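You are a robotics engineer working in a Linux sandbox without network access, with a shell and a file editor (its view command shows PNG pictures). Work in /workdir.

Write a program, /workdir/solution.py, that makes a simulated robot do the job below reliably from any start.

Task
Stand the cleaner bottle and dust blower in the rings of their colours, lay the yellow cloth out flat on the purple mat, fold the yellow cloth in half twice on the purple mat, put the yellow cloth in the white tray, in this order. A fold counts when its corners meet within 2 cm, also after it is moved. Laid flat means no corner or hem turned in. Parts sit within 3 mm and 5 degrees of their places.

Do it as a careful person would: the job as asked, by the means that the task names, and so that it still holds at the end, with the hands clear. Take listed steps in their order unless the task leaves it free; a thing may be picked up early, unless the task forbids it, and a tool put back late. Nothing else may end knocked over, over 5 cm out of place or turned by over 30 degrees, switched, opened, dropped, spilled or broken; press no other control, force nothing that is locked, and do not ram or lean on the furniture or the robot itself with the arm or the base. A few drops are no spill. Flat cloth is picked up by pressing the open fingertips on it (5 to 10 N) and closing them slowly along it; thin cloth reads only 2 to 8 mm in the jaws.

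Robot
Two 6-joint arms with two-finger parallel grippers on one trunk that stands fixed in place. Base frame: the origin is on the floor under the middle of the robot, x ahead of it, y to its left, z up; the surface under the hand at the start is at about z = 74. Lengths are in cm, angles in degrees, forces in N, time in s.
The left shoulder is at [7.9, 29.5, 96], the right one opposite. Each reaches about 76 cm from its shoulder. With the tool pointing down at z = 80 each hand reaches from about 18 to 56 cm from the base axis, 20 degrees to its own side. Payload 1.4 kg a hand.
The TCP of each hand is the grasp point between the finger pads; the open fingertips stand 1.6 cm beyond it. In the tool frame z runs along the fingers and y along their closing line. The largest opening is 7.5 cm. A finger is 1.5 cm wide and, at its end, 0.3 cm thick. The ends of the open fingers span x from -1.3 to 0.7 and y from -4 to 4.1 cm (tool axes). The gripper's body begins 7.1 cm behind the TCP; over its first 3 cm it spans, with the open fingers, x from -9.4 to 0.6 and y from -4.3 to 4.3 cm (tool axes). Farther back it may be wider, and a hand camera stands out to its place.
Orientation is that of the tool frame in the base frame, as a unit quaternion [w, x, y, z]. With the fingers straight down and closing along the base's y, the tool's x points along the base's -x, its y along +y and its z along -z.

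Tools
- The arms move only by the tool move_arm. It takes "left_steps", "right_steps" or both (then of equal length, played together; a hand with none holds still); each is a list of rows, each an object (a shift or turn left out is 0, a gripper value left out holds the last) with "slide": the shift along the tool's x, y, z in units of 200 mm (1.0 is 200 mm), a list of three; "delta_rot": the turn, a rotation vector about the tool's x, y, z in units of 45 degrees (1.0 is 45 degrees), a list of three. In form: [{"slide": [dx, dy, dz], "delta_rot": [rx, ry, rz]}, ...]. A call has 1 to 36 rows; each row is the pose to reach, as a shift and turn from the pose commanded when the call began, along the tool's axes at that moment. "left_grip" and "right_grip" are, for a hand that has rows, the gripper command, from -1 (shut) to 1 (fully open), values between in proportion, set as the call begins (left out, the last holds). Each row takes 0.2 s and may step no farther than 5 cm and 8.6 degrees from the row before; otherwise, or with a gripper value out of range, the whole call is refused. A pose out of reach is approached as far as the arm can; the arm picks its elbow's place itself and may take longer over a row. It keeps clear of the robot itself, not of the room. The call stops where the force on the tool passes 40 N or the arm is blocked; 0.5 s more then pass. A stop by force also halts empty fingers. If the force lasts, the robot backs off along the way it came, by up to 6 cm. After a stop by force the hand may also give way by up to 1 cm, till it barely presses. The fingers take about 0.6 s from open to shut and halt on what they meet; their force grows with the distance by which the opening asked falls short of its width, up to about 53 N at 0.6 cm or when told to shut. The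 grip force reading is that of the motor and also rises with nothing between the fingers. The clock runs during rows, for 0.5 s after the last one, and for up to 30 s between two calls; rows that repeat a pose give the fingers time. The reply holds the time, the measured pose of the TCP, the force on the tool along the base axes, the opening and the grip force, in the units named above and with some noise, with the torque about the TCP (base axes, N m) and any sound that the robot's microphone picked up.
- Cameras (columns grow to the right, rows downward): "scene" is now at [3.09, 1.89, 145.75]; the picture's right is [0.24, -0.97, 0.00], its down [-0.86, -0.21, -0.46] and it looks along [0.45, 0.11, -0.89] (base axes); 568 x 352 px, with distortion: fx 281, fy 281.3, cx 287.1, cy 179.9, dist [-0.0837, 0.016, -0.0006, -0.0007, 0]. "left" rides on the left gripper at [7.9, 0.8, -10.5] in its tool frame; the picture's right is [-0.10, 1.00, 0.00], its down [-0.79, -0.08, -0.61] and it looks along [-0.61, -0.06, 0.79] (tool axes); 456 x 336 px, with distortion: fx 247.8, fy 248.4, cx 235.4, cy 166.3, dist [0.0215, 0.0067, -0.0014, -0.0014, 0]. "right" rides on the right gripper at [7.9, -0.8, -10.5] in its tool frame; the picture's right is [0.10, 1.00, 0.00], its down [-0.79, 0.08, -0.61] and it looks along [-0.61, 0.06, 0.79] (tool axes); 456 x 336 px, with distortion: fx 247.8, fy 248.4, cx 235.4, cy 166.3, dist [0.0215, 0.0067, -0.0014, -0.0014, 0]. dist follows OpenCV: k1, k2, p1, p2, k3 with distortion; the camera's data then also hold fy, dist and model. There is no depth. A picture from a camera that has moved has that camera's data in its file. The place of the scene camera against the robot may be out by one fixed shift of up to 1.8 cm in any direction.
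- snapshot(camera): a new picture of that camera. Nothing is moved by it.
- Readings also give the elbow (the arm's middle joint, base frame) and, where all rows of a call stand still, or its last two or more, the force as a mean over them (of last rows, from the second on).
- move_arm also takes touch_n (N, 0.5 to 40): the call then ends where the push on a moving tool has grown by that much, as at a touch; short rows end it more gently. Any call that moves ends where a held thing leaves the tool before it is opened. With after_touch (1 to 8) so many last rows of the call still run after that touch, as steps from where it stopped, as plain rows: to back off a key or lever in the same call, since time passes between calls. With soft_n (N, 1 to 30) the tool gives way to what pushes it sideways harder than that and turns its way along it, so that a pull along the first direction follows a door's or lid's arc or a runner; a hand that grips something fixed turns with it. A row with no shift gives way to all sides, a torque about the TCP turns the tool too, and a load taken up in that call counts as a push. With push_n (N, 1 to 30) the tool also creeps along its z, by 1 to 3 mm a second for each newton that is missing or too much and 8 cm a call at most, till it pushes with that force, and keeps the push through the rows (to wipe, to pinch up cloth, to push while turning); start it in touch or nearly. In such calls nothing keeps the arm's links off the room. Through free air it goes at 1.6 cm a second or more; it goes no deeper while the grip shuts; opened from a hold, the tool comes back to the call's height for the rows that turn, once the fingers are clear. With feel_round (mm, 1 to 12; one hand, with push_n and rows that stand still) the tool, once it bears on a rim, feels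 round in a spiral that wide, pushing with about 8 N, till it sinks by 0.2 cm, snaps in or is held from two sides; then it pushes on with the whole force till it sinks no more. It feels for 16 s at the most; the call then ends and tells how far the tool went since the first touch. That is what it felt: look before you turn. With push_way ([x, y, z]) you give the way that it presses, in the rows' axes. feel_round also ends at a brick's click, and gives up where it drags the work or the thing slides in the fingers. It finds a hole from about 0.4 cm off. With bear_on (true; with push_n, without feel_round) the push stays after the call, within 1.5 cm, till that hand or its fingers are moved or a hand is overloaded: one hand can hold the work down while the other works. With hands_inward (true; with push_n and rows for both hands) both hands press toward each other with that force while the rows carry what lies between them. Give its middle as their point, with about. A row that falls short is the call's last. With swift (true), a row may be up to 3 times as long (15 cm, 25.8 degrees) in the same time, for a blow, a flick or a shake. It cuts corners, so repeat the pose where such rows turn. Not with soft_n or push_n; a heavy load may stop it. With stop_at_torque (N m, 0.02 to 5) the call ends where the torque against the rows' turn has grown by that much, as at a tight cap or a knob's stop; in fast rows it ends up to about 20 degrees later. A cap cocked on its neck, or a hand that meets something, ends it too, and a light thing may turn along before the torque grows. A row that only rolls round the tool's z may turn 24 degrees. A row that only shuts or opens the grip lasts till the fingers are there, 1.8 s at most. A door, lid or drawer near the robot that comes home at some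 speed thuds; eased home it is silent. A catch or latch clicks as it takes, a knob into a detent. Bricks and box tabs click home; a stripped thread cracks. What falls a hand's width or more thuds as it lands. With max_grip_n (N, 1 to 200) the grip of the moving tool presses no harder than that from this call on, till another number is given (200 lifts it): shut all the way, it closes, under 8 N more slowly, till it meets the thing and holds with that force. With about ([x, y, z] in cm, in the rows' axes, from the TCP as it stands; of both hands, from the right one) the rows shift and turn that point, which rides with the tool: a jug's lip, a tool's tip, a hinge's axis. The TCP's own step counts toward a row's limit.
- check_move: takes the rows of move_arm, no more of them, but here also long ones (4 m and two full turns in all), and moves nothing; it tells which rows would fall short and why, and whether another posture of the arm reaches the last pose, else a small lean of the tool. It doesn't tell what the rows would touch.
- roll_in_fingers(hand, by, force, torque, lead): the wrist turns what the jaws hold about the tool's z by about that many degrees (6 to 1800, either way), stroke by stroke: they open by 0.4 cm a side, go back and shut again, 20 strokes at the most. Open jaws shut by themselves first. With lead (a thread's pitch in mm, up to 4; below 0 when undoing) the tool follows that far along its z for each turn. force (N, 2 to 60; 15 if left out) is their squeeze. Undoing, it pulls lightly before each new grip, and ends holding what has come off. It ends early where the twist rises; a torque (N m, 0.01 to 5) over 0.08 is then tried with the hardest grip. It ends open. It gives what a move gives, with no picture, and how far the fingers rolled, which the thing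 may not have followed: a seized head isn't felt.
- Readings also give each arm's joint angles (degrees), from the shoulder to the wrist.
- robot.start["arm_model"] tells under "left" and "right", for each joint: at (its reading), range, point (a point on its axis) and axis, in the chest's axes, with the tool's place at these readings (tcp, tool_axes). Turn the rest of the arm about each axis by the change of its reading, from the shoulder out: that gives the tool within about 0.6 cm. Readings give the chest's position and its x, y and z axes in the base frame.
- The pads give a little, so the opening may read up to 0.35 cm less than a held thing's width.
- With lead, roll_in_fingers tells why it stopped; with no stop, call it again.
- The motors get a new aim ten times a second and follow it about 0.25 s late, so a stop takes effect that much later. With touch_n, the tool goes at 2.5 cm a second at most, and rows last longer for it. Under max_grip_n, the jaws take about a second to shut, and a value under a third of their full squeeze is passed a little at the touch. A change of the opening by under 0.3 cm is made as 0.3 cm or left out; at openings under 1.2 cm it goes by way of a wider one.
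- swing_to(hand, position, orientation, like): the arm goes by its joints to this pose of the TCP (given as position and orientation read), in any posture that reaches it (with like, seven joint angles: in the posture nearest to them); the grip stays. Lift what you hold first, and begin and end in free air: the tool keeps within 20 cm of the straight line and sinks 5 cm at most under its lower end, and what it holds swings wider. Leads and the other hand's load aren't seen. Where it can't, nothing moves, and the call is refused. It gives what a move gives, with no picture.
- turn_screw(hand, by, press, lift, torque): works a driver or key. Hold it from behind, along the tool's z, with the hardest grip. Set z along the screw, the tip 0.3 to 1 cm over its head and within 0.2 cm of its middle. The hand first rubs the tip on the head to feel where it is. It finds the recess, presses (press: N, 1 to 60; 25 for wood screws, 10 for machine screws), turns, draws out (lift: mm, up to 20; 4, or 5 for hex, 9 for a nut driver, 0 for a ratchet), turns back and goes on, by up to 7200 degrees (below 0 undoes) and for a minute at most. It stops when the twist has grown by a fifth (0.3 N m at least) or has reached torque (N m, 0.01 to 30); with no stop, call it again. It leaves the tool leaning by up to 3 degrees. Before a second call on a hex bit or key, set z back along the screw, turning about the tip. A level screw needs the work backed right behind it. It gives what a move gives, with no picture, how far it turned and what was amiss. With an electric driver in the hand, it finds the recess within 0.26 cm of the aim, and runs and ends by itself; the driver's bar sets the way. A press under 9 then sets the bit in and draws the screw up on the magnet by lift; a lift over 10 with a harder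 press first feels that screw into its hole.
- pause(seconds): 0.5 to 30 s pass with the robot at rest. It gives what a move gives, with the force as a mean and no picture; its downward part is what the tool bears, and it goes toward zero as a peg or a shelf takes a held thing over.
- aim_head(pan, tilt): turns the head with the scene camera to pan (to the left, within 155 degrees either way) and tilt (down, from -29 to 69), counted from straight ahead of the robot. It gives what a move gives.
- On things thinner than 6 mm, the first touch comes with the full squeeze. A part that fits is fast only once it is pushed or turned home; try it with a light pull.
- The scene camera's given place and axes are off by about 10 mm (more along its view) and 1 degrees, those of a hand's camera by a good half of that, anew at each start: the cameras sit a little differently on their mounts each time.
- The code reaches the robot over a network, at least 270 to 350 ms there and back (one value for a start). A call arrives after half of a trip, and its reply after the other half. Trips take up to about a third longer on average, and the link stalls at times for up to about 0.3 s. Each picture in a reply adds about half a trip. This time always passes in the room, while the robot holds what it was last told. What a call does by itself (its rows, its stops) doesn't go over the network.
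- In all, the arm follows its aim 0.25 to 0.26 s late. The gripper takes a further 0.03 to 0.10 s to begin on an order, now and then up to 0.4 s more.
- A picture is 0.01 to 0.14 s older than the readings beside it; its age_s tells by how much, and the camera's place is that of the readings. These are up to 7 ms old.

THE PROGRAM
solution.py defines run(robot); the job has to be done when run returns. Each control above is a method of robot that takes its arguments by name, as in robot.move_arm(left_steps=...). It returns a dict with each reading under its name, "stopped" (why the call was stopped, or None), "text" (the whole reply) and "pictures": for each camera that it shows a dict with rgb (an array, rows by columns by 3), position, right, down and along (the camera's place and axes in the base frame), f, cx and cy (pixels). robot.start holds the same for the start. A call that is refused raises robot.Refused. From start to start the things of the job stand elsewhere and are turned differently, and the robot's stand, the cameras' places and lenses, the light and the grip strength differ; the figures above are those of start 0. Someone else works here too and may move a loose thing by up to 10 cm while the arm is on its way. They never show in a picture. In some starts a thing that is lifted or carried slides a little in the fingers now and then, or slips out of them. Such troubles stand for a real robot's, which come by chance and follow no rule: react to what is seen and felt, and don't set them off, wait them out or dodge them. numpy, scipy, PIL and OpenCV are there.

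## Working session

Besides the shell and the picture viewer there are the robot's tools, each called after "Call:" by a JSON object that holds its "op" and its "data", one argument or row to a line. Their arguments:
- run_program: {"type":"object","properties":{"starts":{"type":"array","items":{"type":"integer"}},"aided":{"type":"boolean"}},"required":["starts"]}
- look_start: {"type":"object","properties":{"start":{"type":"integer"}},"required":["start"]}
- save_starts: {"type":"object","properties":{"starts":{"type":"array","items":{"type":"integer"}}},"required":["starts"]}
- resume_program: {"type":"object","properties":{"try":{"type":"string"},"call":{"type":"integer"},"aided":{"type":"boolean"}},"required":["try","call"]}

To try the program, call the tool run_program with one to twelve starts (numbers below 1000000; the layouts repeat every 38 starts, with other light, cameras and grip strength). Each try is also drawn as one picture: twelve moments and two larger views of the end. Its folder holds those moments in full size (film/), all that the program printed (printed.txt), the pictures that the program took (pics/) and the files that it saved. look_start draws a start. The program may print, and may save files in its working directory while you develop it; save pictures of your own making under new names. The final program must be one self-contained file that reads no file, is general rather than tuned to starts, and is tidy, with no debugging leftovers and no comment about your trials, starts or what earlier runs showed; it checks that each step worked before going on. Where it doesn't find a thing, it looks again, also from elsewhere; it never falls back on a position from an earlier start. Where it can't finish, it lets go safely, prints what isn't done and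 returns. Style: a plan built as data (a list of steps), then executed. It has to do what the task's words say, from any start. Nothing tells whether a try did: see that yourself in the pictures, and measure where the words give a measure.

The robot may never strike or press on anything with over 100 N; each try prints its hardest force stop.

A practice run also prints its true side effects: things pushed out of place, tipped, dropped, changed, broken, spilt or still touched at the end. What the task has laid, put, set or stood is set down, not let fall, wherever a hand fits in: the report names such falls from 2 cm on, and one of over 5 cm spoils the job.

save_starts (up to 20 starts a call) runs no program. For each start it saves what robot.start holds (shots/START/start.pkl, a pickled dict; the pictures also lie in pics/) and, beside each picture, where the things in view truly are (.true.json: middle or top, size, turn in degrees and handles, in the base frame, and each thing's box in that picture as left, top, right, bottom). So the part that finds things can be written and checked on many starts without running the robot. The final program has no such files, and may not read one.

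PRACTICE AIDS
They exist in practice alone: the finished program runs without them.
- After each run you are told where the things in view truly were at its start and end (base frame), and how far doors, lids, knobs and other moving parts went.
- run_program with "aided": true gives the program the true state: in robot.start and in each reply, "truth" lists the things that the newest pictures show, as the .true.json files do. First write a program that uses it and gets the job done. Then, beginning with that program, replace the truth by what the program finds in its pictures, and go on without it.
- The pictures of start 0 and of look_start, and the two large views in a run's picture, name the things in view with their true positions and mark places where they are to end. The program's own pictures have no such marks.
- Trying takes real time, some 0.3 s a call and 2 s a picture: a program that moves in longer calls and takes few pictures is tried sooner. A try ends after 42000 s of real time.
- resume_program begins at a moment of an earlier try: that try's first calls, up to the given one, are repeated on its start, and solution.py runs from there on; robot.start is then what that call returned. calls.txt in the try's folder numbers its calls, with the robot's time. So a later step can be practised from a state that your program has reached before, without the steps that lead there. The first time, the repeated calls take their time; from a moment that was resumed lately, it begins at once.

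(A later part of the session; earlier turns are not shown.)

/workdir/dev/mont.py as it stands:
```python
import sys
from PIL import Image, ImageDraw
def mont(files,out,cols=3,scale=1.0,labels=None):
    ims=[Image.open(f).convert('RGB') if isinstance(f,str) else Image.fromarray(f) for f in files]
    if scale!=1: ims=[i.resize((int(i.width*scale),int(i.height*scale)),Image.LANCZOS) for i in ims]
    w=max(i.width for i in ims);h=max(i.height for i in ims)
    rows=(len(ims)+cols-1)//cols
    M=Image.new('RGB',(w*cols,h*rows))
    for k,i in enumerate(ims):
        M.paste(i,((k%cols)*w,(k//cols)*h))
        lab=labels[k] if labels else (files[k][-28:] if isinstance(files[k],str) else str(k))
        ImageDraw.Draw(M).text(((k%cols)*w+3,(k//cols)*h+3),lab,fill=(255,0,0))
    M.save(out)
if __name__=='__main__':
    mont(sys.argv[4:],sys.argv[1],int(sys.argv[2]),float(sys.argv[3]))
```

```bash
cd /workdir && cat dev/x.py dev/e12.py dev/e13.py dev/e19.py dev/g.py dev/b.sh dev/off.py
```

```text
after(Draper, 'pinch', lambda s, r, hand, p, axes, *a, **k: dbg('pinched', hand, p, 'yaw %.0f lean %.0f' % (bearing(axes[:2, 1]) - 90, math.degrees(math.acos(-axes[2, 2]))), 'gap', s.arms[hand].gap, LOG[-1][2][hand + '_finger_force']))
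after(Draper, 'press', lambda s, r, hand, p, *a, **k: dbg('pressed', hand, 'h %.2f' % s.height(hand), 'off', (s.arms[hand].pose[0] + TIP * s.arms[hand].pose[1][:, 2])[:2] - p[:2], s.arms[hand].force))
def resumed(robot, state):
    w = load_state(robot, state); WORK.extend([w, 1])
    for a in w.arms.values(): a.told = a.read; a.adrift = True
    d = Spreader(w); d.lay_out_bench()
    for h, a in w.arms.items():
        if a.gap < 1: d.held[h] = 4
    w.rig.move({h: a.goal for h, a in w.arms.items()})
    return w, d
def run_number(): return int(os.getcwd().split('/')[-1].split('_')[0])
def report(d, tag):
    w = d.worker; w.park(); TAG[0] = tag; sheet = Sheet(w.overview(), w.survey); dbg(tag, flat_text(d, sheet)); return sheet
def close_corner(d, h, tip, inward):
    s = d.sheet(h); return s.points[s.extreme(-inward, tip)]
def slide(d, spots, shift, force=5, opening=2.0, lean=None, step=1.0):
    w = d.worker; way = bearing(shift)
    for h, p in spots.items():
        axes = facing(d.arms[h].bearing_to(p), 8 if lean is None else lean)
        w.travel(h, d.touching(p, axes, 5), opening=opening); d.press(h, p, axes, force)
    t0 = {h: w.tips(h)[0] for h in spots}
    w.rig.move({h: shifted(d.arms[h].goal, at(shift, 0)) for h in spots}, step=step, hold=1, **d.pressing(h, force))
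    dbg('slid', {h: (w.tips(h)[0] - t0[h], d.arms[h].force) for h in spots})
    w.sweep({h: [shifted(w.tips(h), z * UP) for z in (1.5, 9)] for h in spots})
def corner_c(d, h, c, n, inward, depth, inset, opening, lean=5):
    "n: from the held hem into the cloth; inward: along the held hem"
    w = d.worker
    for k in range(3):
        axes = facing(bearing(inward), lean)
        w.travel(h, d.touching(c + depth * n + inset * inward, axes, 7), opening=opening, hold=1)
        c2 = close_corner(d, h, c, unit(n + inward)); dbg('close', c2 - c); c = c2
        try:
            d.pinch(h, c + depth * n + inset * inward, axes); peek('held', h); return inset
        except Setback:
            dbg('empty', opening); peek('empty', h); d.held.pop(h); w.rig.grip([h], 4); opening += .8; depth += .4; inset += .3
    raise Setback('no pinch')
def approach(d, h, p, axes, opening, back=13):
    pos, _ = d.touching(p, axes, 0)
    if not d.worker.travel(h, (pos - back * axes[:, 2], axes), opening=opening, hold=1): raise Setback('approach')
def lean_for(d, h, p, yaw, prefer):
    o = [(min(d.worker.margin(h, [d.touching(p, facing(yaw, l), z) for z in (0, 6)]), 2) - .02 * abs(l - prefer), l) for l in range(-24, 46, 3)]
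    return max(o)[1]
def hem_middle(d, h, a, b, height=.2):
    s = Sheet(d.survey.look(h), d.survey, height); u = unit(b - a); n = left_of(u)
    a2, b2 = s.points[s.extreme(unit(-u - n), a)], s.points[s.extreme(unit(u - n), b)]
    m = (a2 + b2) / 2; near = s.sure & (np.abs((s.points - m) @ u) < 2) & (np.abs((s.points - m) @ n) < 4)
    dbg('hem', h, a, b, 'close', a2 - a, b2 - b, 'len %.1f' % length(a2 - b2))
    return m + n * np.median((s.points[near] - m) @ n)
class Pair:
    def __init__(s, d, taut=.4):
        s.d = d; s.t = {h: d.worker.tips(h) for h in HANDS}; s.mid = np.mean([t[0][:2] for t in s.t.values()], 0)
        s.line = unit(s.t['left'][0][:2] - s.t['right'][0][:2]); s.span = d.apart() + taut
    def go(s, stations, **k):
        ways = {h: [(at(xy + sg * (s.span + ds) / 2 * heading(bearing(s.line) + rot), s.d.worker.table + z), turn([0, 0, rot]) @ turn(at(s.line * tilt, 0)) @ s.t[h][1]) for xy, z, rot, tilt, ds in stations] for h, sg in SIGN.items()}
        s.d.carry(ways, **k)
def pinch_both(d, pts, axes, force):
    w = d.worker
    for h in pts: d.held[h] = d.arms[h].gap
    for z, st in ((2.2, 2), (.6, .8)): w.rig.move({h: d.touching(pts[h], axes[h], z) for h in pts}, step=st, exact=True)
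    for _ in range(4):
        b = {h: d.height(h) for h in pts}
        w.rig.move({h: d.arms[h].goal for h in pts}, hold=3, **d.pressing('left', force))
        if all(b[h] - d.height(h) < .3 for h in pts): break
    dbg('pressed both', [(round(d.height(h), 2), w.tips(h)[0][:2] - pts[h], d.arms[h].force) for h in pts]); C0 = corners_now(d)
    w.rig.move({h: d.arms[h].goal for h in pts}, hold=7, opening=0, **d.pressing('left', force))
    dbg('closed', [d.arms[h].gap for h in pts], 'moved', ' '.join('(%.1f %.1f)' % tuple(v[:2]) for v in corners_now(d) - C0))
    d.carry({h: [(at(w.tips(h)[0], w.table + 1.5), axes[h])] for h in pts}, step=1)
def fold(d, hems, leans, inset, opening, sense, rot, end, force=6, tilt=25, height=.2, drag=24, lag=0, twist=0):
    "sense: +1 lays away from the robot, -1 toward it"
    w = d.worker; axes = {}; pts = {}
    for h, (a, b) in hems.items():
        n = left_of(unit(b - a)); p = (a + b) / 2 + inset[h] * n; axes[h] = facing(bearing(n) + twist * SIGN[h], leans[h])
        approach(d, h, p, axes[h], opening, 14); pts[h] = hem_middle(d, h, a, b, height) + inset[h] * n
        dbg('slack', h, d.arms[h].slack(d.touching(p, axes[h], 0)))
    pinch_both(d, pts, axes, force); peek('held', 'left'); peek('held', 'right')
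    pr = Pair(d); way = heading(bearing(pr.line) + rot - 90 * sense); t = tilt * sense
    start = end - drag * way
    pr.go([(pr.mid, 10, 0, 0, 0), ((pr.mid + start) / 2, 20, rot / 4, 0, 0), (start, 20, rot, 0, 0)], hold=3); peek('hang')
    pr.go([(start + way, 16, rot, t * .5, 0), (start + 14 * way, 4, rot, t, 0), (end - way, 1.8, rot, t, 0), (end, 1.0, rot, t, -.4)], step=2); peek('laid')
    w.rig.grip(HANDS, 2.2); d.held.clear()
    w.sweep({h: [shifted(w.tips(h), v) for v in (at(1.5 * way, .7), at(3 * way, 9))] for h in HANDS})
    return way
def smooth_release(d, way, far=6, force=5):
    w = d.worker; line = unit(w.tips('left')[0][:2] - w.tips('right')[0][:2])
    w.sweep({h: [(at(w.tips(h)[0], w.table + .3), w.tips(h)[1])] for h in HANDS}, step=.6, exact=True)
    w.rig.move({h: d.arms[h].goal for h in HANDS}, hold=3, **d.pressing('left', force))
    w.rig.move({h: shifted(d.arms[h].goal, at(far * way + .5 * SIGN[h] * line, 0)) for h in HANDS}, step=.8, hold=1, opening=max(d.held.values()), **d.pressing('left', force)); d.held.clear()
    w.sweep({h: [shifted(w.tips(h), z * UP) for z in (1.5, 9)] for h in HANDS})
def corner_gaps(robot):
    C = np.array(truth(robot, 'cloth')['own_corners']); return [round(float(length(C[i] - C[j])), 1) for i in range(4) for j in range(i)]
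def single(d, h, p, axes, opening, way, end, hang=20, drag=26, tilt=30, start=None):
    w = d.worker
    d.pinch(h, p, axes); peek('held', h)
    start = end - drag * way if start is None else start
    def tp(xy, z, t=0): return at(xy, w.table + z), turn(at(-left_of(way) * t, 0)) @ axes
    d.carry({h: [tp(p, 10), tp((p + start) / 2, hang), tp(start, hang)]}, hold=3); peek('hang'); peek('hang', 'right')
    d.carry({h: [tp(start + way, hang - 4, tilt / 2), tp(start + 15 * way, 4, tilt), tp(end - way, 2, tilt), tp(end, 1.2, tilt)]}, step=2); peek('laid', 'right')
    w.rig.grip([h], 3); d.held.clear()
    w.sweep({h: [shifted(w.tips(h), v) for v in (at(1.5 * way, .7), at(3 * way, 9))]})
def watch_from(d, p, yaw, dist=30, lean=25, h='right'):
    axes = facing(yaw, lean); ray = axes @ np.array([-.4, 0, .92])
    cam = at(p, d.worker.table + 6) - dist * ray
    d.worker.travel(h, d.worker.reaching(h, (cam - axes @ np.array([7.9, 0, -12.1]), axes)), opening=7.5)
def closeup(d, tag, h='left'):
    sheet = Sheet(d.worker.overview(), d.survey); c = sheet.points.mean(0)
    yaw = d.arms[h].bearing_to(c); approach(d, h, c, facing(yaw, 5), 7.5, 15); peek(tag, h)
def corners_now(d):
    peek('c'); return np.array(truth(d.rig.robot, 'cloth')['own_corners'])
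def probe(d, h, p, axes, opening, force, reopen=True, tag=''):
    w = d.worker; arm = d.arms[h]
    w.travel(h, d.touching(p, axes, 4), opening=opening, hold=1); C0 = corners_now(d)
    d.press(h, p, axes, force)
    w.rig.move({h: arm.goal}, hold=7, opening=0, **d.pressing(h, force)); g1 = arm.gap; C1 = corners_now(d)
    w.sweep({h: [shifted(w.tips(h), 2 * UP)]}, step=1); peek('probe', h)
    dbg('PROBE', tag, p, 'open', opening, 'force', force, 'gap', g1, arm.gap, LOG[-2][2][h + '_finger_force'], 'moved', ' '.join('(%.1f %.1f)' % tuple(v[:2]) for v in C1 - C0))
    if reopen:
        d.press(h, p, axes, force); w.rig.move({h: arm.goal}, hold=7, opening=opening, **d.pressing(h, force))
        w.sweep({h: [shifted(w.tips(h), z * UP) for z in (1.5, 5)]})
        dbg('   net', ' '.join('(%.1f %.1f)' % tuple(v[:2]) for v in corners_now(d) - C0))
def rel(d, h, C, n):
    "corners as (along n, along left of n, height) from the fingertips"
    t = d.arms[h].pose[0] + TIP * d.arms[h].pose[1][:, 2]; C = own(C)
    return ' '.join('(%.1f %.1f %.1f)' % ((c[:2] - t[:2]) @ n, (c[:2] - t[:2]) @ left_of(n), c[2]) if length(c[:2] - t[:2]) < 12 else '-' for c in C)
def edge(d, h, e, n, yaw, opening, out, force, lean=10, tilt=0, lift=5, restore=True, tag='edge'):
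    w = d.worker; arm = d.arms[h]; p = np.array(e) + (opening / 2 - out) * n
    axes = turn(at(left_of(n) * tilt, 0)) @ facing(yaw, lean)
    w.travel(h, d.touching(p, axes, 4), opening=opening, hold=1)
    d.press(h, p, axes, force); peek(tag + '0', h); C0 = corners_now(d); dbg(tag, 'open', opening, 'out', out, 'force', force, 'tilt', tilt, 'before', rel(d, h, C0, n))
    w.rig.move({h: arm.goal}, hold=7, opening=0, **d.pressing(h, force)); peek(tag + '1', h); dbg('   closed', arm.gap, rel(d, h, corners_now(d), n))
    w.sweep({h: [shifted(w.tips(h), lift * UP)]}, step=1); peek(tag + '2', h); dbg('   lifted', arm.gap, rel(d, h, corners_now(d), n))
    if restore:
        d.press(h, p, axes, force); w.rig.move({h: arm.goal}, hold=7, opening=opening, **d.pressing(h, force))
        w.sweep({h: [shifted(w.tips(h), z * UP) for z in (1.5, 5)]}); peek(tag + '3', h)
        dbg('   net', ' '.join('(%.1f %.1f)' % tuple(v[:2]) for v in corners_now(d) - C0))
def gaps_text(robot):
    C = own(truth(robot, 'cloth')['own_corners']); return 'max %.1f  ' % max(length(a - b) for a in C for b in C) + ' '.join('(%.1f %.1f %.1f)' % tuple(c) for c in C - at(C.mean(0), 0))
def fold2_mid(d, opening=4.2, out=.7, force=6, lean=30, tilt=8, lay=1, roll=20):
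    w = d.worker; sheet = report(d, 'before'); P = sheet.points[sheet.four(w.survey.mat_yaw)]; C = own(corners_now(d))[:, :2]
    u = unit(P[2] + P[3] - P[0] - P[1]); n = -left_of(u)
    def snap(m, nn):
        near = (np.abs((sheet.points - m) @ u) < 1.5) & (np.abs((sheet.points - m) @ nn) < 4); return m + nn * np.median((sheet.points[near] - m) @ nn)
    E = {'right': (snap((P[0] + P[3]) / 2, n), n), 'left': (snap(C.mean(0), -n), -n)}; dbg('edges', E, P)
    axes = {h: facing(bearing(-SIGN[h] * u), lean) for h in HANDS}; pts = {h: e + (opening / 2 - out) * nn for h, (e, nn) in E.items()}
    w.travel('right', d.touching(pts['right'], axes['right'], 4), opening=opening, hold=1); d.pinch('right', pts['right'], axes['right']); peek('held', 'right')
    w.sweep({'right': [(w.tips('right')[0] + at(1.5 * n, 0), turn(at(-u * tilt, 0)) @ axes['right'])]})
    w.travel('left', d.touching(pts['left'], axes['left'], 4), opening=opening, hold=1); peek('hover', 'left')
    s = d.sheet('left'); e = E['left'][0]; near = s.sure & (np.abs((s.points - e) @ u) < 1.5) & (np.abs((s.points - e) @ n) < 4)
    if near.sum() > 2: sh = np.median((s.points[near] - e) @ n); dbg('edge shift', sh); pts['left'] = pts['left'] + sh * n
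    d.pinch('left', pts['left'], axes['left']); peek('held', 'left')
    span = length(E['left'][0] - E['right'][0]) - 2 * (opening - out) + 1.5; dbg('apart', d.apart(), 'span', span)
    mid = (w.tips('left')[0] + w.tips('right')[0])[:2] / 2; line = unit((w.tips('left')[0] - w.tips('right')[0])[:2]); way = left_of(line) * lay
    def go(st, **k): d.carry({h: [(at(mid + s * way + SIGN[h] * line * (span + ds) / 2, w.table + z), turn(at(left_of(way) * r, 0)) @ turn(at(left_of(line) * SIGN[h] * 12, 0)) @ axes[h]) for s, z, ds, r in st] for h in HANDS}, **k)
    go([(0, 5, 0, 0), (-2, 14, 0, 0), (-9, 20, 0, 0)], hold=3); peek('hang'); peek('hang', 'left'); peek('hang', 'right'); dbg([a.force for a in d.arms.values()])
    go([(-8, 16, 0, 0), (5, 4, 0, 0), (12, 2.2, 0, 0), (13, 1.4, 0, 0)], step=2); peek('laid', 'left'); peek('laid', 'right'); peek('laid'); dbg('GAPS', gaps_text(d.rig.robot))
    w.rig.grip(HANDS, 2.5); d.held.clear()
    w.sweep({h: [shifted(w.tips(h), v) for v in (at(1.5 * way, 1), at(2 * way, 9))] for h in HANDS}); peek('freed', 'left'); peek('freed', 'right')
    report(d, 'fold2'); dbg('GAPS', gaps_text(d.rig.robot)); closeup(d, 'packet')
def grab(d, h, c, n, side, opening, out, inset, axes, force=6):
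    "edge pinch near corner c; n: from the pinched edge into the cloth; side: along this edge, away from the corner"
    w = d.worker
    w.travel(h, d.touching(c + (opening / 2 - out) * n + inset * side, axes, 6), opening=opening, hold=1)
    try:
        s = d.sheet(h); c2 = s.points[s.extreme(-unit(n + side), c)]
        near = s.sure & (np.abs((s.points - c2) @ side - inset) < 1) & (np.abs((s.points - c2) @ n) < 3)
        if near.sum() > 2: c2 = c2 + n * np.median((s.points[near] - c2) @ n)
        dbg('close', h, c2 - c); c = c2
    except Setback: dbg('no close look')
    d.pinch(h, c + (opening / 2 - out) * n + inset * side, axes); peek('held', h); dbg('   held', rel(d, h, corners_now(d), n))
def drape(d, axes, hem, fwd, line, span, L, reach, tilt=0, lateral=0):
    "hem: where the free hem is to lie; fwd: from there to the spine; line: from the right hand to the left"
    w = d.worker
    def go(st, **k): d.carry({h: [(at(xy + SIGN[h] * line * (span + ds) / 2, w.table + z), turn(at(left_of(line) * SIGN[h] * tilt, 0)) @ axes[h]) for xy, z, ds in st] for h in HANDS}, **k)
    mid = (w.tips('left')[0] + w.tips('right')[0])[:2] / 2
    go([(mid + 3 * fwd, 12, -.3), (hem, 28, 0), (hem - 5 * fwd, L + 3.5, 0)], hold=4); peek('hang'); peek('hang', 'left')
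    go([(hem - 2 * fwd, L - 1, 0), (hem + 23 * fwd, 15, 0)], hold=1); peek('half'); peek('half', 'left'); peek('half', 'right')
    C = own(truth(w.rig.robot, 'cloth')['own_corners']); low = C[C[:, 2] < 5][:, :2]
    T = {h: low[(low - low.mean(0)) @ line * SIGN[h] > 0].mean(0) for h in HANDS}; dbg('targets', T)
    m = (T['left'] + T['right']) / 2; line = unit(T['left'] - T['right']); fwd = left_of(line) * np.sign(left_of(line) @ fwd)
    go([(m + 17 * fwd, 16, 0), (m + (reach + 2) * fwd, 3.5, 0), (m + reach * fwd, 1.6, 0)], step=1.8, hold=1); peek('laid', 'left'); peek('laid', 'right'); peek('laid')
    return fwd, line
def free(d, shifts, opening, height=.8, force=None):
    w = d.worker
    w.sweep({h: [(at(w.tips(h)[0], w.table + height), w.tips(h)[1])] for h in HANDS}, step=.5, exact=True, hold=1)
    opts = d.pressing('left', force) if force else {}
    if force: w.rig.move({h: d.arms[h].goal for h in HANDS}, hold=3, **opts)
    dbg('heights', [round(d.height(h), 2) for h in HANDS]); peek('down')
    w.rig.move({h: shifted(d.arms[h].goal, at(shifts[h], 0)) for h in HANDS}, step=.8, hold=2, opening=opening, **opts); d.held.clear()
    peek('open', 'left'); peek('open', 'right'); peek('open')
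    w.sweep({h: [shifted(w.tips(h), z * UP) for z in (1.5, 7)] for h in HANDS}); peek('freed', 'left'); peek('freed', 'right'); peek('freed')
def drape1(d, opening=4, out=.5, inset=1.5, reach=3.2):
    w = d.worker; sheet = report(d, 'before'); P = sheet.points[sheet.four(w.survey.mat_yaw)]; u = unit(P[3] - P[0]); n = -left_of(u)
    axes = {h: facing(bearing(-SIGN[h] * u), 8) for h in HANDS}
    for h, c in (('left', P[3]), ('right', P[0])): grab(d, h, c, n, -SIGN[h] * u, opening, out, inset, axes[h])
    axes = {h: facing(w.survey.mat_yaw - 90 * SIGN[h], 8) for h in HANDS}
    fwd, line = drape(d, axes, d.spot(31, 0), heading(w.survey.mat_yaw), heading(w.survey.mat_yaw + 90), SIDE - 2 * inset, SIDE - opening + out, reach)
    return fwd, line
def drape2(d, opening=4, out=.6, inset=1.5, lean=33):
    w = d.worker; sheet = report(d, 'before'); P = sheet.points[sheet.four(w.survey.mat_yaw)]; u = unit(P[2] + P[3] - P[0] - P[1]); n = -left_of(u)
    axes = {h: facing(bearing(-SIGN[h] * u), lean) for h in HANDS}
    grab(d, 'right', P[3], n, -u, opening, out, inset, axes['right'])
    w.sweep({'right': [(w.tips('right')[0] + at(1.5 * n, 0), turn(at(-u * 8, 0)) @ axes['right'])]})
    grab(d, 'left', P[2], -n, -u, opening, out, inset, axes['left'])
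    span = SIDE / 2 - 2 * (opening - out) + 1; dbg('apart', d.apart(), span)
    return drape(d, axes, d.spot(40, 6), -u, n, span, SIDE - inset, inset, 12)
def flip(d, axes, span, reach, roll=0, tilt=0, opening=3, z=1.1, apex=.42, sweep=6):
    w = d.worker; peek('pre'); C = own(truth(w.rig.robot, 'cloth')['own_corners'])[:, :2]
    mid = (w.tips('left')[0] + w.tips('right')[0])[:2] / 2; line = unit((w.tips('left')[0] - w.tips('right')[0])[:2])
    far = C[length(C - mid) > 24]
    if span > 20:
        T = {h: far[(far - far.mean(0)) @ line * SIGN[h] > 0].mean(0) for h in HANDS}; m = (T['left'] + T['right']) / 2; line2 = unit(T['left'] - T['right'])
    else:
        line2 = unit(d.P[1] - d.P[0]); m = far.mean(0) - line2 * (SIDE / 4 - .2); dbg('target', m, line2)
    way = left_of(line2) * np.sign(left_of(line2) @ (m - mid)); end = m - reach * way; L = length(end - mid)
    def go(st, **k): d.carry({h: [(at(mid + s * (end - mid) + SIGN[h] * unit(line + s * (line2 - line)) * span / 2, w.table + zz), turn(at(left_of(way) * roll * r, 0)) @ turn(at(left_of(line) * SIGN[h] * tilt, 0)) @ axes[h]) for s, zz, r in st] for h in HANDS}, **k)
    go([(.06, 3, 0), (.5, apex * L, .6)], step=2); peek('apex'); peek('apex', 'left')
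    go([(.93, 3.2, 1), (1, z, 1)], step=1.6, hold=1); peek('laid', 'left'); peek('laid', 'right'); dbg('heights', [round(d.height(h), 2) for h in HANDS]); peek('laid')
    w.rig.grip(HANDS, opening); d.held.clear(); peek('open', 'left'); peek('open', 'right'); peek('open')
    w.sweep({h: [shifted(w.tips(h), v) for v in (at(sweep * way, 0), at((sweep + 1) * way, 7))] for h in HANDS}, step=1.2); peek('freed', 'left'); peek('freed', 'right')
def flip1(d, opening=4, out=.5, inset=1.6, reach=3.0, roll=30):
    w = d.worker; sheet = report(d, 'before'); P = sheet.points[sheet.four(w.survey.mat_yaw)]; u = unit(P[3] - P[0]); n = -left_of(u)
    axes = {h: facing(bearing(-SIGN[h] * u), 8) for h in HANDS}; C = own(corners_now(d))[:, :2]
    pts = {h: C[length(C - c).argmin()] + (opening / 2 - out) * n - SIGN[h] * inset * u for h, c in (('left', P[3]), ('right', P[0]))}
    for h in HANDS: w.travel(h, d.touching(pts[h], axes[h], 4), opening=opening)
    pinch_both(d, pts, axes, 6); peek('held', 'left'); peek('held', 'right')
    axes = {h: facing(bearing(-SIGN[h] * u), 20) for h in HANDS}
    dbg('apart', d.apart()); flip(d, axes, d.apart() + .2, reach, roll)
def flip2(d, opening=4, out=.6, inset=1.2, lean=33):
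    w = d.worker; sheet = report(d, 'before'); d.P = P = sheet.points[sheet.four(w.survey.mat_yaw)]; u = unit(P[2] + P[3] - P[0] - P[1]); n = -left_of(u)
    axes = {h: facing(bearing(-SIGN[h] * u), lean) for h in HANDS}
    w.travel('right', d.touching(P[3] + (opening / 2 - out) * n - inset * u, axes['right'], 4), opening=opening)
    d.pinch('right', P[3] + (opening / 2 - out) * n - inset * u, axes['right']); peek('held', 'right')
    w.sweep({'right': [(w.tips('right')[0], turn(at(-u * 12, 0)) @ axes['right'])]})
    C = own(corners_now(d))[:2, :2]; c = (C @ n).max() * n + (C @ u).min() * u
    grab(d, 'left', c, -n, -u, opening, out, inset, axes['left'])
    dbg('apart', d.apart()); flip(d, axes, d.apart(), 1.2, 0, 10, z=1.4, sweep=4)
trace(Stander, 'pick', 'insert', 'stands', 'set_down', 'lay_anew')
after(Draper, 'pinch', lambda s, r, hand, p, axes: dbg('pinched', hand, p, 'yaw %.0f lean %.0f' % (bearing(axes[:2, 1]) - 90, math.degrees(math.acos(-axes[2, 2]))), 'gap', s.arms[hand].gap, LOG[-1][2][hand + '_finger_force']))
after(Spreader, 'is_flat', lambda s, r, sheet: dbg('flat?', r, flat_text(s, sheet)))
before(Spreader, 'setback', lambda s, e: (dbg('SETBACK', e, [a.gap for a in s.arms.values()]), peek('setback')))
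for n in ('open_out', 'lay_again', 'trail'): before(Spreader, n, lambda s, *a, n=n: dbg('--', n, short(a[1:])))
def fold_test(d, w):
    sheet = Sheet(w.overview(), w.survey); P = sheet.points[sheet.four(w.survey.mat_yaw)]
    for h, (a, b) in zip(HANDS, ((P[2], P[3]), (P[0], P[1]))):
        n = left_of(unit(b - a)); p = (a + b) / 2 + 1.5 * n
        axes = d.hover(h, p, n, 3.5, 15); s = d.sheet(h); u = unit(b - a)
        try:
            a2, b2 = s.points[s.extreme(unit(-u - n), a)], s.points[s.extreme(unit(u - n), b)]; dbg('hem', h, a, b, 'close', a2 - a, b2 - b)
            m = (a2 + b2) / 2; near = s.sure & (np.abs((s.points - m) @ u) < 2) & (np.abs((s.points - m) @ n) < 4)
            p = m + n * (np.median((s.points[near] - m) @ n) + 1.5)
        except Setback as e: dbg('no close look', e)
        d.pinch(h, p, axes)
    D = d.apart() + .5
    def pair(st, **k): d.carry({h: [d.tips(h, x, s * sp / 2, z, -s * 88, 10, s * t) for x, z, sp, t in st] for h, s in SIGN.items()}, **k)
    x0 = d.on_bench(p)[0]
    pair([(x0, 10, D, 0), (x0 + 4, 21, D, 10), (57, 20, D, 20)], hold=4); peek('hang1')
    pair([(55, 16, D, 30), (42, 4, D, 35), (34, 1.5, D, 40), (33, .8, D - .5, 40)], step=2)
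    w.rig.grip(HANDS, 2.5); d.held.clear()
    w.sweep({h: [shifted(w.tips(h), v) for v in ([-2, 0, .5], [-4, 0, 9])] for h in HANDS}); peek('f1', 'left'); peek('f1', 'right')
    TAG[0] = 'fold1'; sheet = Sheet(w.overview(), w.survey); dbg('fold1', flat_text(d, sheet)); save_state(w, 'fold1')
    P = sheet.points[sheet.four(w.survey.mat_yaw)]; c = P.mean(0); n = unit(P[1] + P[2] - P[0] - P[3])
    v = start_number() % 3; opening, shift = [(7, 0), (5, 0), (7, 3)][v]; dbg('variant', opening, shift)
    d.pinch('left', c + shift * n, d.hover('left', c + shift * n, n, opening)); peek('two', 'left')
    x, y = d.on_bench(c + shift * n)
    d.carry({'left': [d.tips('left', x, y, 10, 0), d.tips('left', x, y - 3, 22, 0), d.tips('left', x, y - 13, 21, 0)]}, hold=3); peek('hang2')
    d.carry({'left': [d.tips('left', x, y - 12, 17, 0), d.tips('left', x, y + 2, 4, 0, 10, -30), d.tips('left', x, y + 9, 1, 0, 10, -40)]}, step=2)
    w.rig.grip(['left'], 3); d.held.clear()
    w.sweep({'left': [shifted(w.tips('left'), v) for v in ([0, 2, .5], [0, 4, 9])]}); peek('f2', 'left')
    TAG[0] = 'fold2'; sheet = Sheet(w.overview(), w.survey); dbg('fold2', flat_text(d, sheet)); save_state(w, 'fold2')
def run(robot):
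    w = Worker(robot); st = Stander(w); WORK.append(w)
    try:
        w.calibrate()
        dbg('mat', w.survey.state[33:37])
        for thing in (BOTTLE, BLOWER):
            st.stand(thing); dbg('DONE', thing.name, now())
        w.park(); save_state(w, 'stood'); WORK.append(1)
        d = Spreader(w); d.spread(); save_state(w, 'flat')
        fold_test(d, w)
    except (Trouble, Setback) as e:
        print('Trouble', e); dbg('TROUBLE', e); peek('trouble')
    finally:
        dump(robot, TAGS)
def exp_lay(robot, depth, inset, opening):
    w, d = resumed(robot, '018_start0/stood')
    d.release('right'); sheet = report(d, 'before')
    P = sheet.points[sheet.four(w.survey.mat_yaw)]; u = unit(P[3] - P[0]); n = -left_of(u)
    D = SIDE - sum(corner_c(d, h, c, n, s * u, depth, inset, opening) for h, c, s in (('left', P[3], -1), ('right', P[0], 1)))
    dbg('apart', d.apart(), D)
    def pair(st, **k): d.carry({h: [d.tips(h, x, s * sp / 2, z, -s * 90, 8) for x, z, sp in st] for h, s in SIGN.items()}, **k)
    pair([(45, 20, D - .5), (60, 39, D), (68, 39, D)], hold=4); peek('hang'); peek('hang', 'left'); peek('hang', 'right'); dbg('forces', [a.force for a in d.arms.values()])
    pair([(67, 34, D), (40, 6, D), (32, 2.5, D), (31, 2, D - .4)]); peek('laid', 'left'); peek('laid', 'right')
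    d.release(*HANDS); peek('freed', 'left'); peek('freed', 'right')
    sheet = report(d, 'lay2'); save_state(w, 'lay2')
    P = sheet.points[sheet.four(w.survey.mat_yaw)]; u = unit(P[2] - P[1]); n = -left_of(u)
    slide(d, {'left': P[2] - 3 * u - 4 * n, 'right': P[1] + 3 * u - 4 * n}, 7 * n, lean=25); peek('slid', 'left'); peek('slid', 'right')
    sheet = report(d, 'slid'); save_state(w, 'slid')
def fold_test(robot, opening, shift):
    w, d = resumed(robot, '015_start0/flat')
    sheet = report(d, 'before'); P = sheet.points[sheet.four(w.survey.mat_yaw)]
    for h, (a, b) in zip(HANDS, ((P[2], P[3]), (P[0], P[1]))):
        n = left_of(unit(b - a)); p = (a + b) / 2 + 1.3 * n
        axes = d.hover(h, p, n, 3.5, 15); peek('hem', h)
        d.pinch(h, p, axes)
    D = d.apart() + .5
    def pair(st, **k): d.carry({h: [d.tips(h, x, s * sp / 2, z, -s * 88, 10, s * t) for x, z, sp, t in st] for h, s in SIGN.items()}, **k)
    x0 = d.on_bench(p)[0]
    pair([(x0, 10, D, 0), (x0 + 4, 21, D, 10), (57, 20, D, 20)], hold=4); peek('hang1'); peek('hang1', 'left')
    pair([(55, 16, D, 30), (42, 4, D, 35), (34, 1.5, D, 40), (33, .8, D - .5, 40)], step=2)
    w.rig.grip(HANDS, 2.5); d.held.clear()
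    w.sweep({h: [shifted(w.tips(h), v) for v in ([-2, 0, .5], [-4, 0, 9])] for h in HANDS}); peek('f1', 'left'); peek('f1', 'right')
    sheet = report(d, 'fold1'); save_state(w, 'fold1')
    P = sheet.points[sheet.four(w.survey.mat_yaw)]; c = P.mean(0); n = unit(P[1] + P[2] - P[0] - P[3])
    d.pinch('left', c + shift * n, d.hover('left', c + shift * n, n, opening)); peek('two', 'left')
    x, y = d.on_bench(c + shift * n)
    d.carry({'left': [d.tips('left', x, y, 10, 0), d.tips('left', x, y - 3, 22, 0), d.tips('left', x, y - 13, 21, 0)]}, hold=3); peek('hang2')
    d.carry({'left': [d.tips('left', x, y - 12, 17, 0), d.tips('left', x, y + 2, 4, 0, 10, -30), d.tips('left', x, y + 9, 1, 0, 10, -40)]}, step=2)
    w.rig.grip(['left'], 3); d.held.clear()
    w.sweep({'left': [shifted(w.tips('left'), v) for v in ([0, 2, .5], [0, 4, 9])]}); peek('f2', 'left')
    report(d, 'fold2'); save_state(w, 'fold2')
def run(robot):
    dbg('t', robot.start['t'], os.getcwd(), time.time())
    try:
        if robot.start['right_finger_gap'] < 1: exp_lay(robot, 1.9, 1.2, 3.2)
        else: fold_test(robot, 7, 0)
    except (Trouble, Setback) as e:
        dbg('TROUBLE', e); peek('trouble')
    finally:
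        dump(robot, TAGS); dbg('end', time.time())
def run(robot):
    try:
        w, d = resumed(robot, '018_start0/stood')
        if robot.start['t'] < 400:
            flip1(d, roll=0); report(d, 'fold1'); dbg('GAPS', corner_gaps(robot))
        else:
            flip2(d); report(d, 'fold2'); dbg('GAPS', gaps_text(robot))
        closeup(d, 'packet')
    except (Trouble, Setback) as e:
        dbg('TROUBLE', e); peek('trouble')
    finally:
        dump(robot, TAGS)
# usage: g.py run [xscale] [ccols] [substring filters]: montage of tagged pictures
import sys,pickle,numpy as np
sys.path.insert(0,'/workdir/dev')
from mont import mont
scale=.75; cols=4; runs=[]; filt=[]
for a in sys.argv[1:]:
    if a[0]=='x' and a[1] in '.0123': scale=float(a[1:])
    elif a[0]=='c' and a[1:].isdigit(): cols=int(a[1:])
    elif '_start' in a: runs.append(a)
    else: filt.append(a)
ims=[];labs=[]
for run in runs:
    D=pickle.load(open(f'/workdir/runs/{run}/log.pkl','rb')); L=D['log']
    for tag,n in D['extra']:
        c=L[n-1][1]['camera']
        if filt and not any((f==tag+':'+c or f==tag or (f.endswith('*') and tag.startswith(f[:-1])) or f==':'+c) for f in filt): continue
        im=L[n-1][2]['pictures'][c]['rgb']
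        ims.append(np.ascontiguousarray(np.array(__import__('cv2').resize(im[40:280,122:448],(456,336))) if c=='scene' else im[::-1,::-1])); labs.append(f'{run[9:]} {n} {tag}')
mont(ims,'/workdir/view/a.png',cols,scale,labs)
#!/bin/bash
cd /workdir; cat src/*.py dev/hooks.py dev/x.py dev/$1.py > solution.py; python -m py_compile solution.py && echo built
exec(open('/workdir/dev/replay.py').read())
def world(run='018_start0', state='018_start0/stood'):
    w=replay(run,state); S=pickle.load(open(f'/workdir/runs/{state}.pkl','rb'))
    for t in RINGS: w.poses[t]=S['poses'][t.name]
    return w
def pair_margin(w, tips):
    poses={h:w.reaching(h,t) for h,t in tips.items()}
    pitch={h:round(length(turn_of(poses[h][1].T@tips[h][1]))) for h in tips}
    return [round(w.margin(h,[p]),1) for h,p in poses.items()], round(room_between(*[w.arms[h].balls(p) for h,p in poses.items()]),1), list(pitch.values())
```

```bash
cd /workdir && cat /tmp/o2.py; cat dev/replay.py dev/lib.py dev/top.py; cat runs/031_start0/dbg.txt; cat runs/032_start0/dbg.txt
```

```text
exec(open('/workdir/dev/off.py').read())
import itertools
w=world(); w.tray=(w.tray[0]+[0,5],w.tray[1]); w.poses={}
def options(h,p,line,twists,leans,rolls,z):
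    out=[]
    for f in (0,180):
        for t in twists:
            for l in leans:
                for r in rolls:
                    axes=turn(at(line*r,0))@facing(bearing(line)+f+t,l)
                    pose=at(p,74+z)-TIP*axes[:,2],axes
                    if w.arms[h].slack(pose)<4: continue
                    m=w.margin(h,[pose])
                    if m>.8: out.append((m,(f,t,l,r),w.arms[h].balls(pose)))
    return out
def best(A,B,ok=lambda a,b:True,cost=lambda a:0):
    r=(-9,)
    for a in A:
        for b in B:
            if not ok(a[1],b[1]): continue
            c=room_between(a[2],b[2]); s=min(c,7)-cost(a[1])-cost(b[1])
            if s>r[0]: r=(round(float(s),1),round(float(c),1),a[1],b[1],round(float(min(a[0],b[0])),1))
    return r

for psi in (0,10,20,30,45,-45):
  for cx in (41,44,47):
    for cy in (-3,3):
      for far in HANDS:
        if far=='right' and psi!=-45 and psi!=45: continue
        u=heading(90+psi); line=heading(psi); c=np.array([cx,cy]); sg={h:1 if h==far else -1 for h in HANDS}
        for end in ((1,-1) if abs(psi)==45 else (1,)):
          P={h:options(h,c+end*16.2*u+sg[h]*7.4*line,line,(-20,-10,0,10,20),(-20,-10,0,10,20,30,42),(0,),0) for h in HANDS}
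          r=best(P['left'],P['right'],cost=lambda a:abs(a[1])*.03)
          if r[0]<2: continue
          Q={h:[o for o in options(h,c-end*14.5*u+sg[h]*7.4*line,line,(-20,0,20),(-20,-10,0,10,20,30,42),range(-50,51,10),1.3) if o[1][0]==r[2+(h=='right')][0]] for h in HANDS}
          q=best(Q['left'],Q['right'],cost=lambda a:abs(a[1])*.03+abs(a[3])*.02)
          print(psi,cx,cy,far,end,'pinch',r,'release',q,flush=True)
exec(open('/workdir/dev/lib.py').read())
class Fake:
    def __init__(s,D): s.start=D['start']; s.log=D['log']; s.i=0
    def __getattr__(s,name):
        def f(**kw):
            n,k,r,dt=s.log[s.i]; s.i+=1
            assert n==name,(n,name,s.i); return r
        return f
def replay(run,state=None):
    D=loadrun(run); f=Fake(D)
    if state:
        S=pickle.load(open(f'/workdir/runs/{state}.pkl','rb')); f.start.update(S['start'])
        w=Worker(f); sv=w.survey; sv.state,sv.prior,sv.mounts,w.tray=S['state'],S['prior'],S['mounts'],S['tray']
        for h,a in w.arms.items(): a.offsets=sv.state[sv.PARTS[h]][:6]
    else:
        w=Worker(f); w.calibrate()
    w.log=D['log']; w.extra=D['extra']; return w
def view_at(w,n):
    "view of the snapshot at or before call n (1-based)"
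    i=n-1
    while w.log[i][0]!='snapshot': i-=1
    j=i
    while j>=0 and 'left_position' not in w.log[j][2]: j-=1
    for a in w.arms.values(): a.take(w.log[j][2] if j>=0 else w.rig.robot.start)
    c=w.log[i][1]['camera']; v=w.survey.view(c,w.log[i][2]['pictures'][c]); v.truth={t['name'].split()[-1]+('_top' if 'top' in t else ''):t for t in w.log[i][2].get('truth',[])}; v.n=i+1
    return v
import sys,json,glob,os,pickle
sys.path.insert(0,'/workdir/dev')
for f in sorted(glob.glob('/workdir/src/*.py')): exec(compile(open(f).read(),f,'exec'))
from mont import mont
from PIL import Image
np.set_printoptions(suppress=True,linewidth=200,precision=2)
def start(s):
    d=pickle.load(open(f'/workdir/shots/{s}/start.pkl','rb')); T={}
    for c in ['scene','left','right']:
        for t in json.load(open(f'/workdir/shots/{s}/pics/000_{c}.true.json'))['things']:
            T[t['name'].split()[-1]+('_top' if 'top' in t else '')]=t
    return d,T
def loadpic(f):
    p=json.load(open(f[:-4]+'.json')); p['rgb']=np.array(Image.open(f).convert('RGB')); return p
def loadrun(d): return pickle.load(open(f'/workdir/runs/{d}/log.pkl','rb'))
# usage: top.py run state n n ...: pictures laid onto the table plane (x up, y left), 5 cm ticks, true corners marked
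exec(open('/workdir/dev/replay.py').read())
def top(w,v,box=(20,68,-24,28),k=9,z=.3):
    X,Y=np.meshgrid(np.arange(box[1],box[0],-1/k),np.arange(box[3],box[2],-1/k),indexing='ij')
    px=v.project(at(np.stack([X,Y],-1),w.table+z)).astype(np.float32)
    im=cv2.remap(v.rgb,px,None,cv2.INTER_CUBIC)
    P=lambda p:(int((box[3]-p[1])*k),int((box[1]-p[0])*k))
    for a in range(0,80,5):
        for b in range(-60,60,5): cv2.circle(im,P((a,b)),2 if a%10==0 and b%10==0 else 1,(255,255,255),-1)
    for a in range(0,80,10): cv2.putText(im,str(a),P((a,box[3])),0,.4,(255,255,255))
    for b in range(-60,60,10): cv2.putText(im,str(b),P((box[0]+.5,b)),0,.4,(255,255,255))
    if 'cloth' in v.truth and hasattr(w,'tm'):
        for c in v.truth['cloth']['own_corners']: cv2.circle(im,P(w.survey.from_mat((np.array(c[:2])-w.tm[:2])@turn([0,0,w.survey.mat_yaw if abs(w.survey.mat_yaw)>20 else 0])[:2,:2])),3,(255,0,0),1)
    return im,P
def find_tm(w):
    for l in w.log:
        for t in l[2].get('truth',[]):
            if 'mat' in t['name'] and 'top' in t: w.tm=np.array(t['top']); return
if __name__=='__main__':
    w=replay(sys.argv[1],sys.argv[2] if '/' in sys.argv[2] else None); find_tm(w)
    ns=[int(a) for a in sys.argv[3:]]
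    mont([top(w,view_at(w,n))[0] for n in ns],'/workdir/view/a.png',min(len(ns),4),1,[str(n) for n in ns])
[2]   <before> t=354 open 0.99 top 0.7 (24.7 22.1 0.1) (60.1 21.5 0.2) (60.1 -13.7 0.4) (24.4 -13.5 0.6) sides [35.4 35.2 35.7 35.6]
[2] before share 1.011 sides [35.1 34.9 34.9 35.5] diag [49.4 49.9] ang [98, 94, 98, 94] dev -0.3/0.0 -0.5/0.1 -0.3/0.0 -0.4/0.0
[3]   <c> t=354 open 0.99 top 0.7 (24.7 22.1 0.1) (60.1 21.5 0.2) (60.1 -13.7 0.4) (24.4 -13.5 0.6) sides [35.4 35.2 35.7 35.6]
[9] pressed both [(np.float64(0.11), array([-0.1 ,  0.04]), array([-1.18,  0.41,  7.26])), (np.float64(-0.01), array([-0.06, -0.05]), array([-1.16, -0.87,  6.04]))]
[10]   <c> t=371 open 0.99 top 0.7 (24.7 22.1 0.2) (60.1 21.5 0.2) (60.1 -13.7 0.4) (24.4 -13.5 0.7) sides [35.4 35.2 35.7 35.6]
[12]   <c> t=374 open 0.95 top 1.4 (26.4 21.7 0.1) (59.3 21.2 0.2) (58.7 -14.3 0.3) (26.4 -11.8 1.4) sides [32.9 35.5 32.4 33.5]
[12] closed [0.22, 0.2] moved (1.7 -0.4) (-0.8 -0.3) (-1.4 -0.6) (2.0 1.7)
[15] apart 32.19226641463213
[16]   <pre> t=376 open 0.95 top 2.5 (25.7 21.7 1.1) (58.5 21.5 0.2) (58.6 -14.1 0.3) (26.0 -11.6 2.5) sides [32.8 35.6 32.7 33.3]
[18]   <apex> t=381 open 0.58 top 13.9 (40.2 21.3 12.0) (58.5 21.5 0.2) (58.6 -14.1 0.3) (40.7 -12.1 13.7) sides [21.8 35.6 22.4 33.5]
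[22] heights [np.float64(1.05), np.float64(0.94)]
[23]   <laid> t=385 open 0.50 top 2.6 (54.8 20.8 0.6) (58.5 21.5 0.2) (58.6 -14.0 0.2) (55.2 -12.5 2.5) sides [ 3.8 35.5  4.4 33.4]
[27]   <open> t=388 open 0.50 top 3.0 (55.5 20.6 3.0) (58.5 21.5 0.2) (58.6 -14.0 0.3) (56.6 -12.9 2.4) sides [ 4.2 35.5  3.1 33.5]
[32]   <fold1> t=398 open 0.50 top 1.5 (58.5 21.0 0.7) (58.5 21.5 0.1) (58.6 -14.0 0.2) (57.6 -13.6 0.7) sides [ 0.8 35.5  1.2 34.6]
[32] fold1 share 0.499 sides [17.2 34.8 16.8 35.4] diag [39. 39.] ang [94, 102, 100, 98] dev -0.6/0.0 -0.5/0.0 -0.4/0.0 -0.5/0.0
[32] GAPS [0.8, 35.0, 35.5, 34.6, 35.1, 1.2]
[33]   <closeup> t=398 open 0.50 top 1.5 (58.5 21.0 0.7) (58.5 21.5 0.1) (58.6 -14.0 0.2) (57.6 -13.6 0.7) sides [ 0.8 35.5  1.2 34.6]
[34]    REACH left hand  row 14 (row 14: joint 4 at its end (1 is at the shoulder); short by 2.5 cm and 3.0 degrees)
[2]   <before> t=414 open 0.51 top 2.1 (47.6 22.2 0.5) (47.9 20.8 0.6) (46.6 -14.8 0.3) (49.1 -12.9 0.1) sides [ 1.4 35.6  3.1 35.1]
[2] before share 0.508 sides [17.3 34.7 16.8 35.3] diag [39.  38.8] ang [100, 127, 96, 99] dev -1.8/0.0 -0.4/0.0 -0.3/0.0 -0.6/0.1
[6] pressed right h 0.50 off [-0.05  0.07] [-1.24 -2.89  6.65]
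[8] pinched right [32.33 20.43] yaw -268 lean 33 gap 0.38 19.2
[11]   <c> t=434 open 0.50 top 2.0 (46.9 22.7 0.4) (46.6 21.3 0.5) (46.6 -14.3 0.4) (49.0 -12.7 0.1) sides [ 1.4 35.6  2.9 35.5]
[13] close left [0.65 1.17]
[16] pressed left h 0.30 off [ 0.09 -0.22] [-0.61  0.8   6.38]
[18] pinched left [46.19 21.24] yaw -88 lean 33 gap 0.3 53.3
[20]   <c> t=448 open 0.48 top 2.3 (44.5 22.3 1.4) (44.7 21.1 1.2) (46.7 -14.1 0.4) (49.1 -12.6 0.1) sides [ 1.2 35.3  2.8 35.3]
[20]    held (0.7 -1.4 1.4) (0.6 -0.2 1.2) - -
[20] apart 12.953328304644305
[21]   <pre> t=448 open 0.48 top 2.3 (44.5 22.3 1.4) (44.7 21.1 1.2) (46.7 -14.1 0.4) (49.1 -12.6 0.1) sides [ 1.2 35.3  2.8 35.3]
[21] target [ 39.24 -13.86] [1.   0.06]
[23]   <apex> t=452 open 0.26 top 15.3 (44.9 5.6 14.4) (45.0 4.4 14.2) (46.7 -14.1 0.4) (49.1 -12.6 0.1) sides [ 1.2 23.2  2.8 23.6]
[27] heights [np.float64(1.18), np.float64(1.57)]
[28]   <laid> t=457 open 0.22 top 3.3 (45.2 -10.8 1.2) (45.3 -12.0 1.0) (46.8 -14.3 0.1) (49.2 -12.6 0.1) sides [1.2 2.9 2.9 4.5]
[32]   <open> t=460 open 0.24 top 2.7 (46.7 -10.4 1.3) (46.3 -12.1 1.0) (46.8 -14.3 0.1) (49.2 -12.6 0.1) sides [1.8 2.4 2.9 3.5]
[37]   <fold2> t=470 open 0.25 top 2.9 (48.5 -11.7 1.4) (48.0 -15.1 2.0) (46.8 -14.3 0.1) (49.2 -12.6 0.1) sides [3.5 2.4 2.9 1.7]
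[37] fold2 share 0.248 sides [17.6 17.3 18.1 15.3] diag [24.1 24.1] ang [114, 93, 90, 105] dev -1.0/0.0 -0.3/0.3 -0.5/0.0 -1.1/0.4
[37] GAPS max 3.5  (0.4 1.7 1.4) (-0.1 -1.7 2.0) (-1.3 -0.9 0.1) (1.1 0.8 0.1)
[38]   <closeup> t=470 open 0.25 top 2.9 (48.5 -11.7 1.4) (48.0 -15.1 2.0) (46.8 -14.3 0.1) (49.2 -12.6 0.1) sides [3.5 2.4 2.9 1.7]
[39]    REACH left hand  row 15 (row 15: joint 4 at its end (1 is at the shoulder); short by 0.5 cm and 1.0 degrees)
[39] TROUBLE approach
[40]   <trouble> t=475 open 0.25 top 2.9 (48.5 -11.7 1.4) (48.0 -15.1 2.0) (46.8 -14.3 0.1) (49.2 -12.6 0.1) sides [3.5 2.4 2.9 1.7]
```

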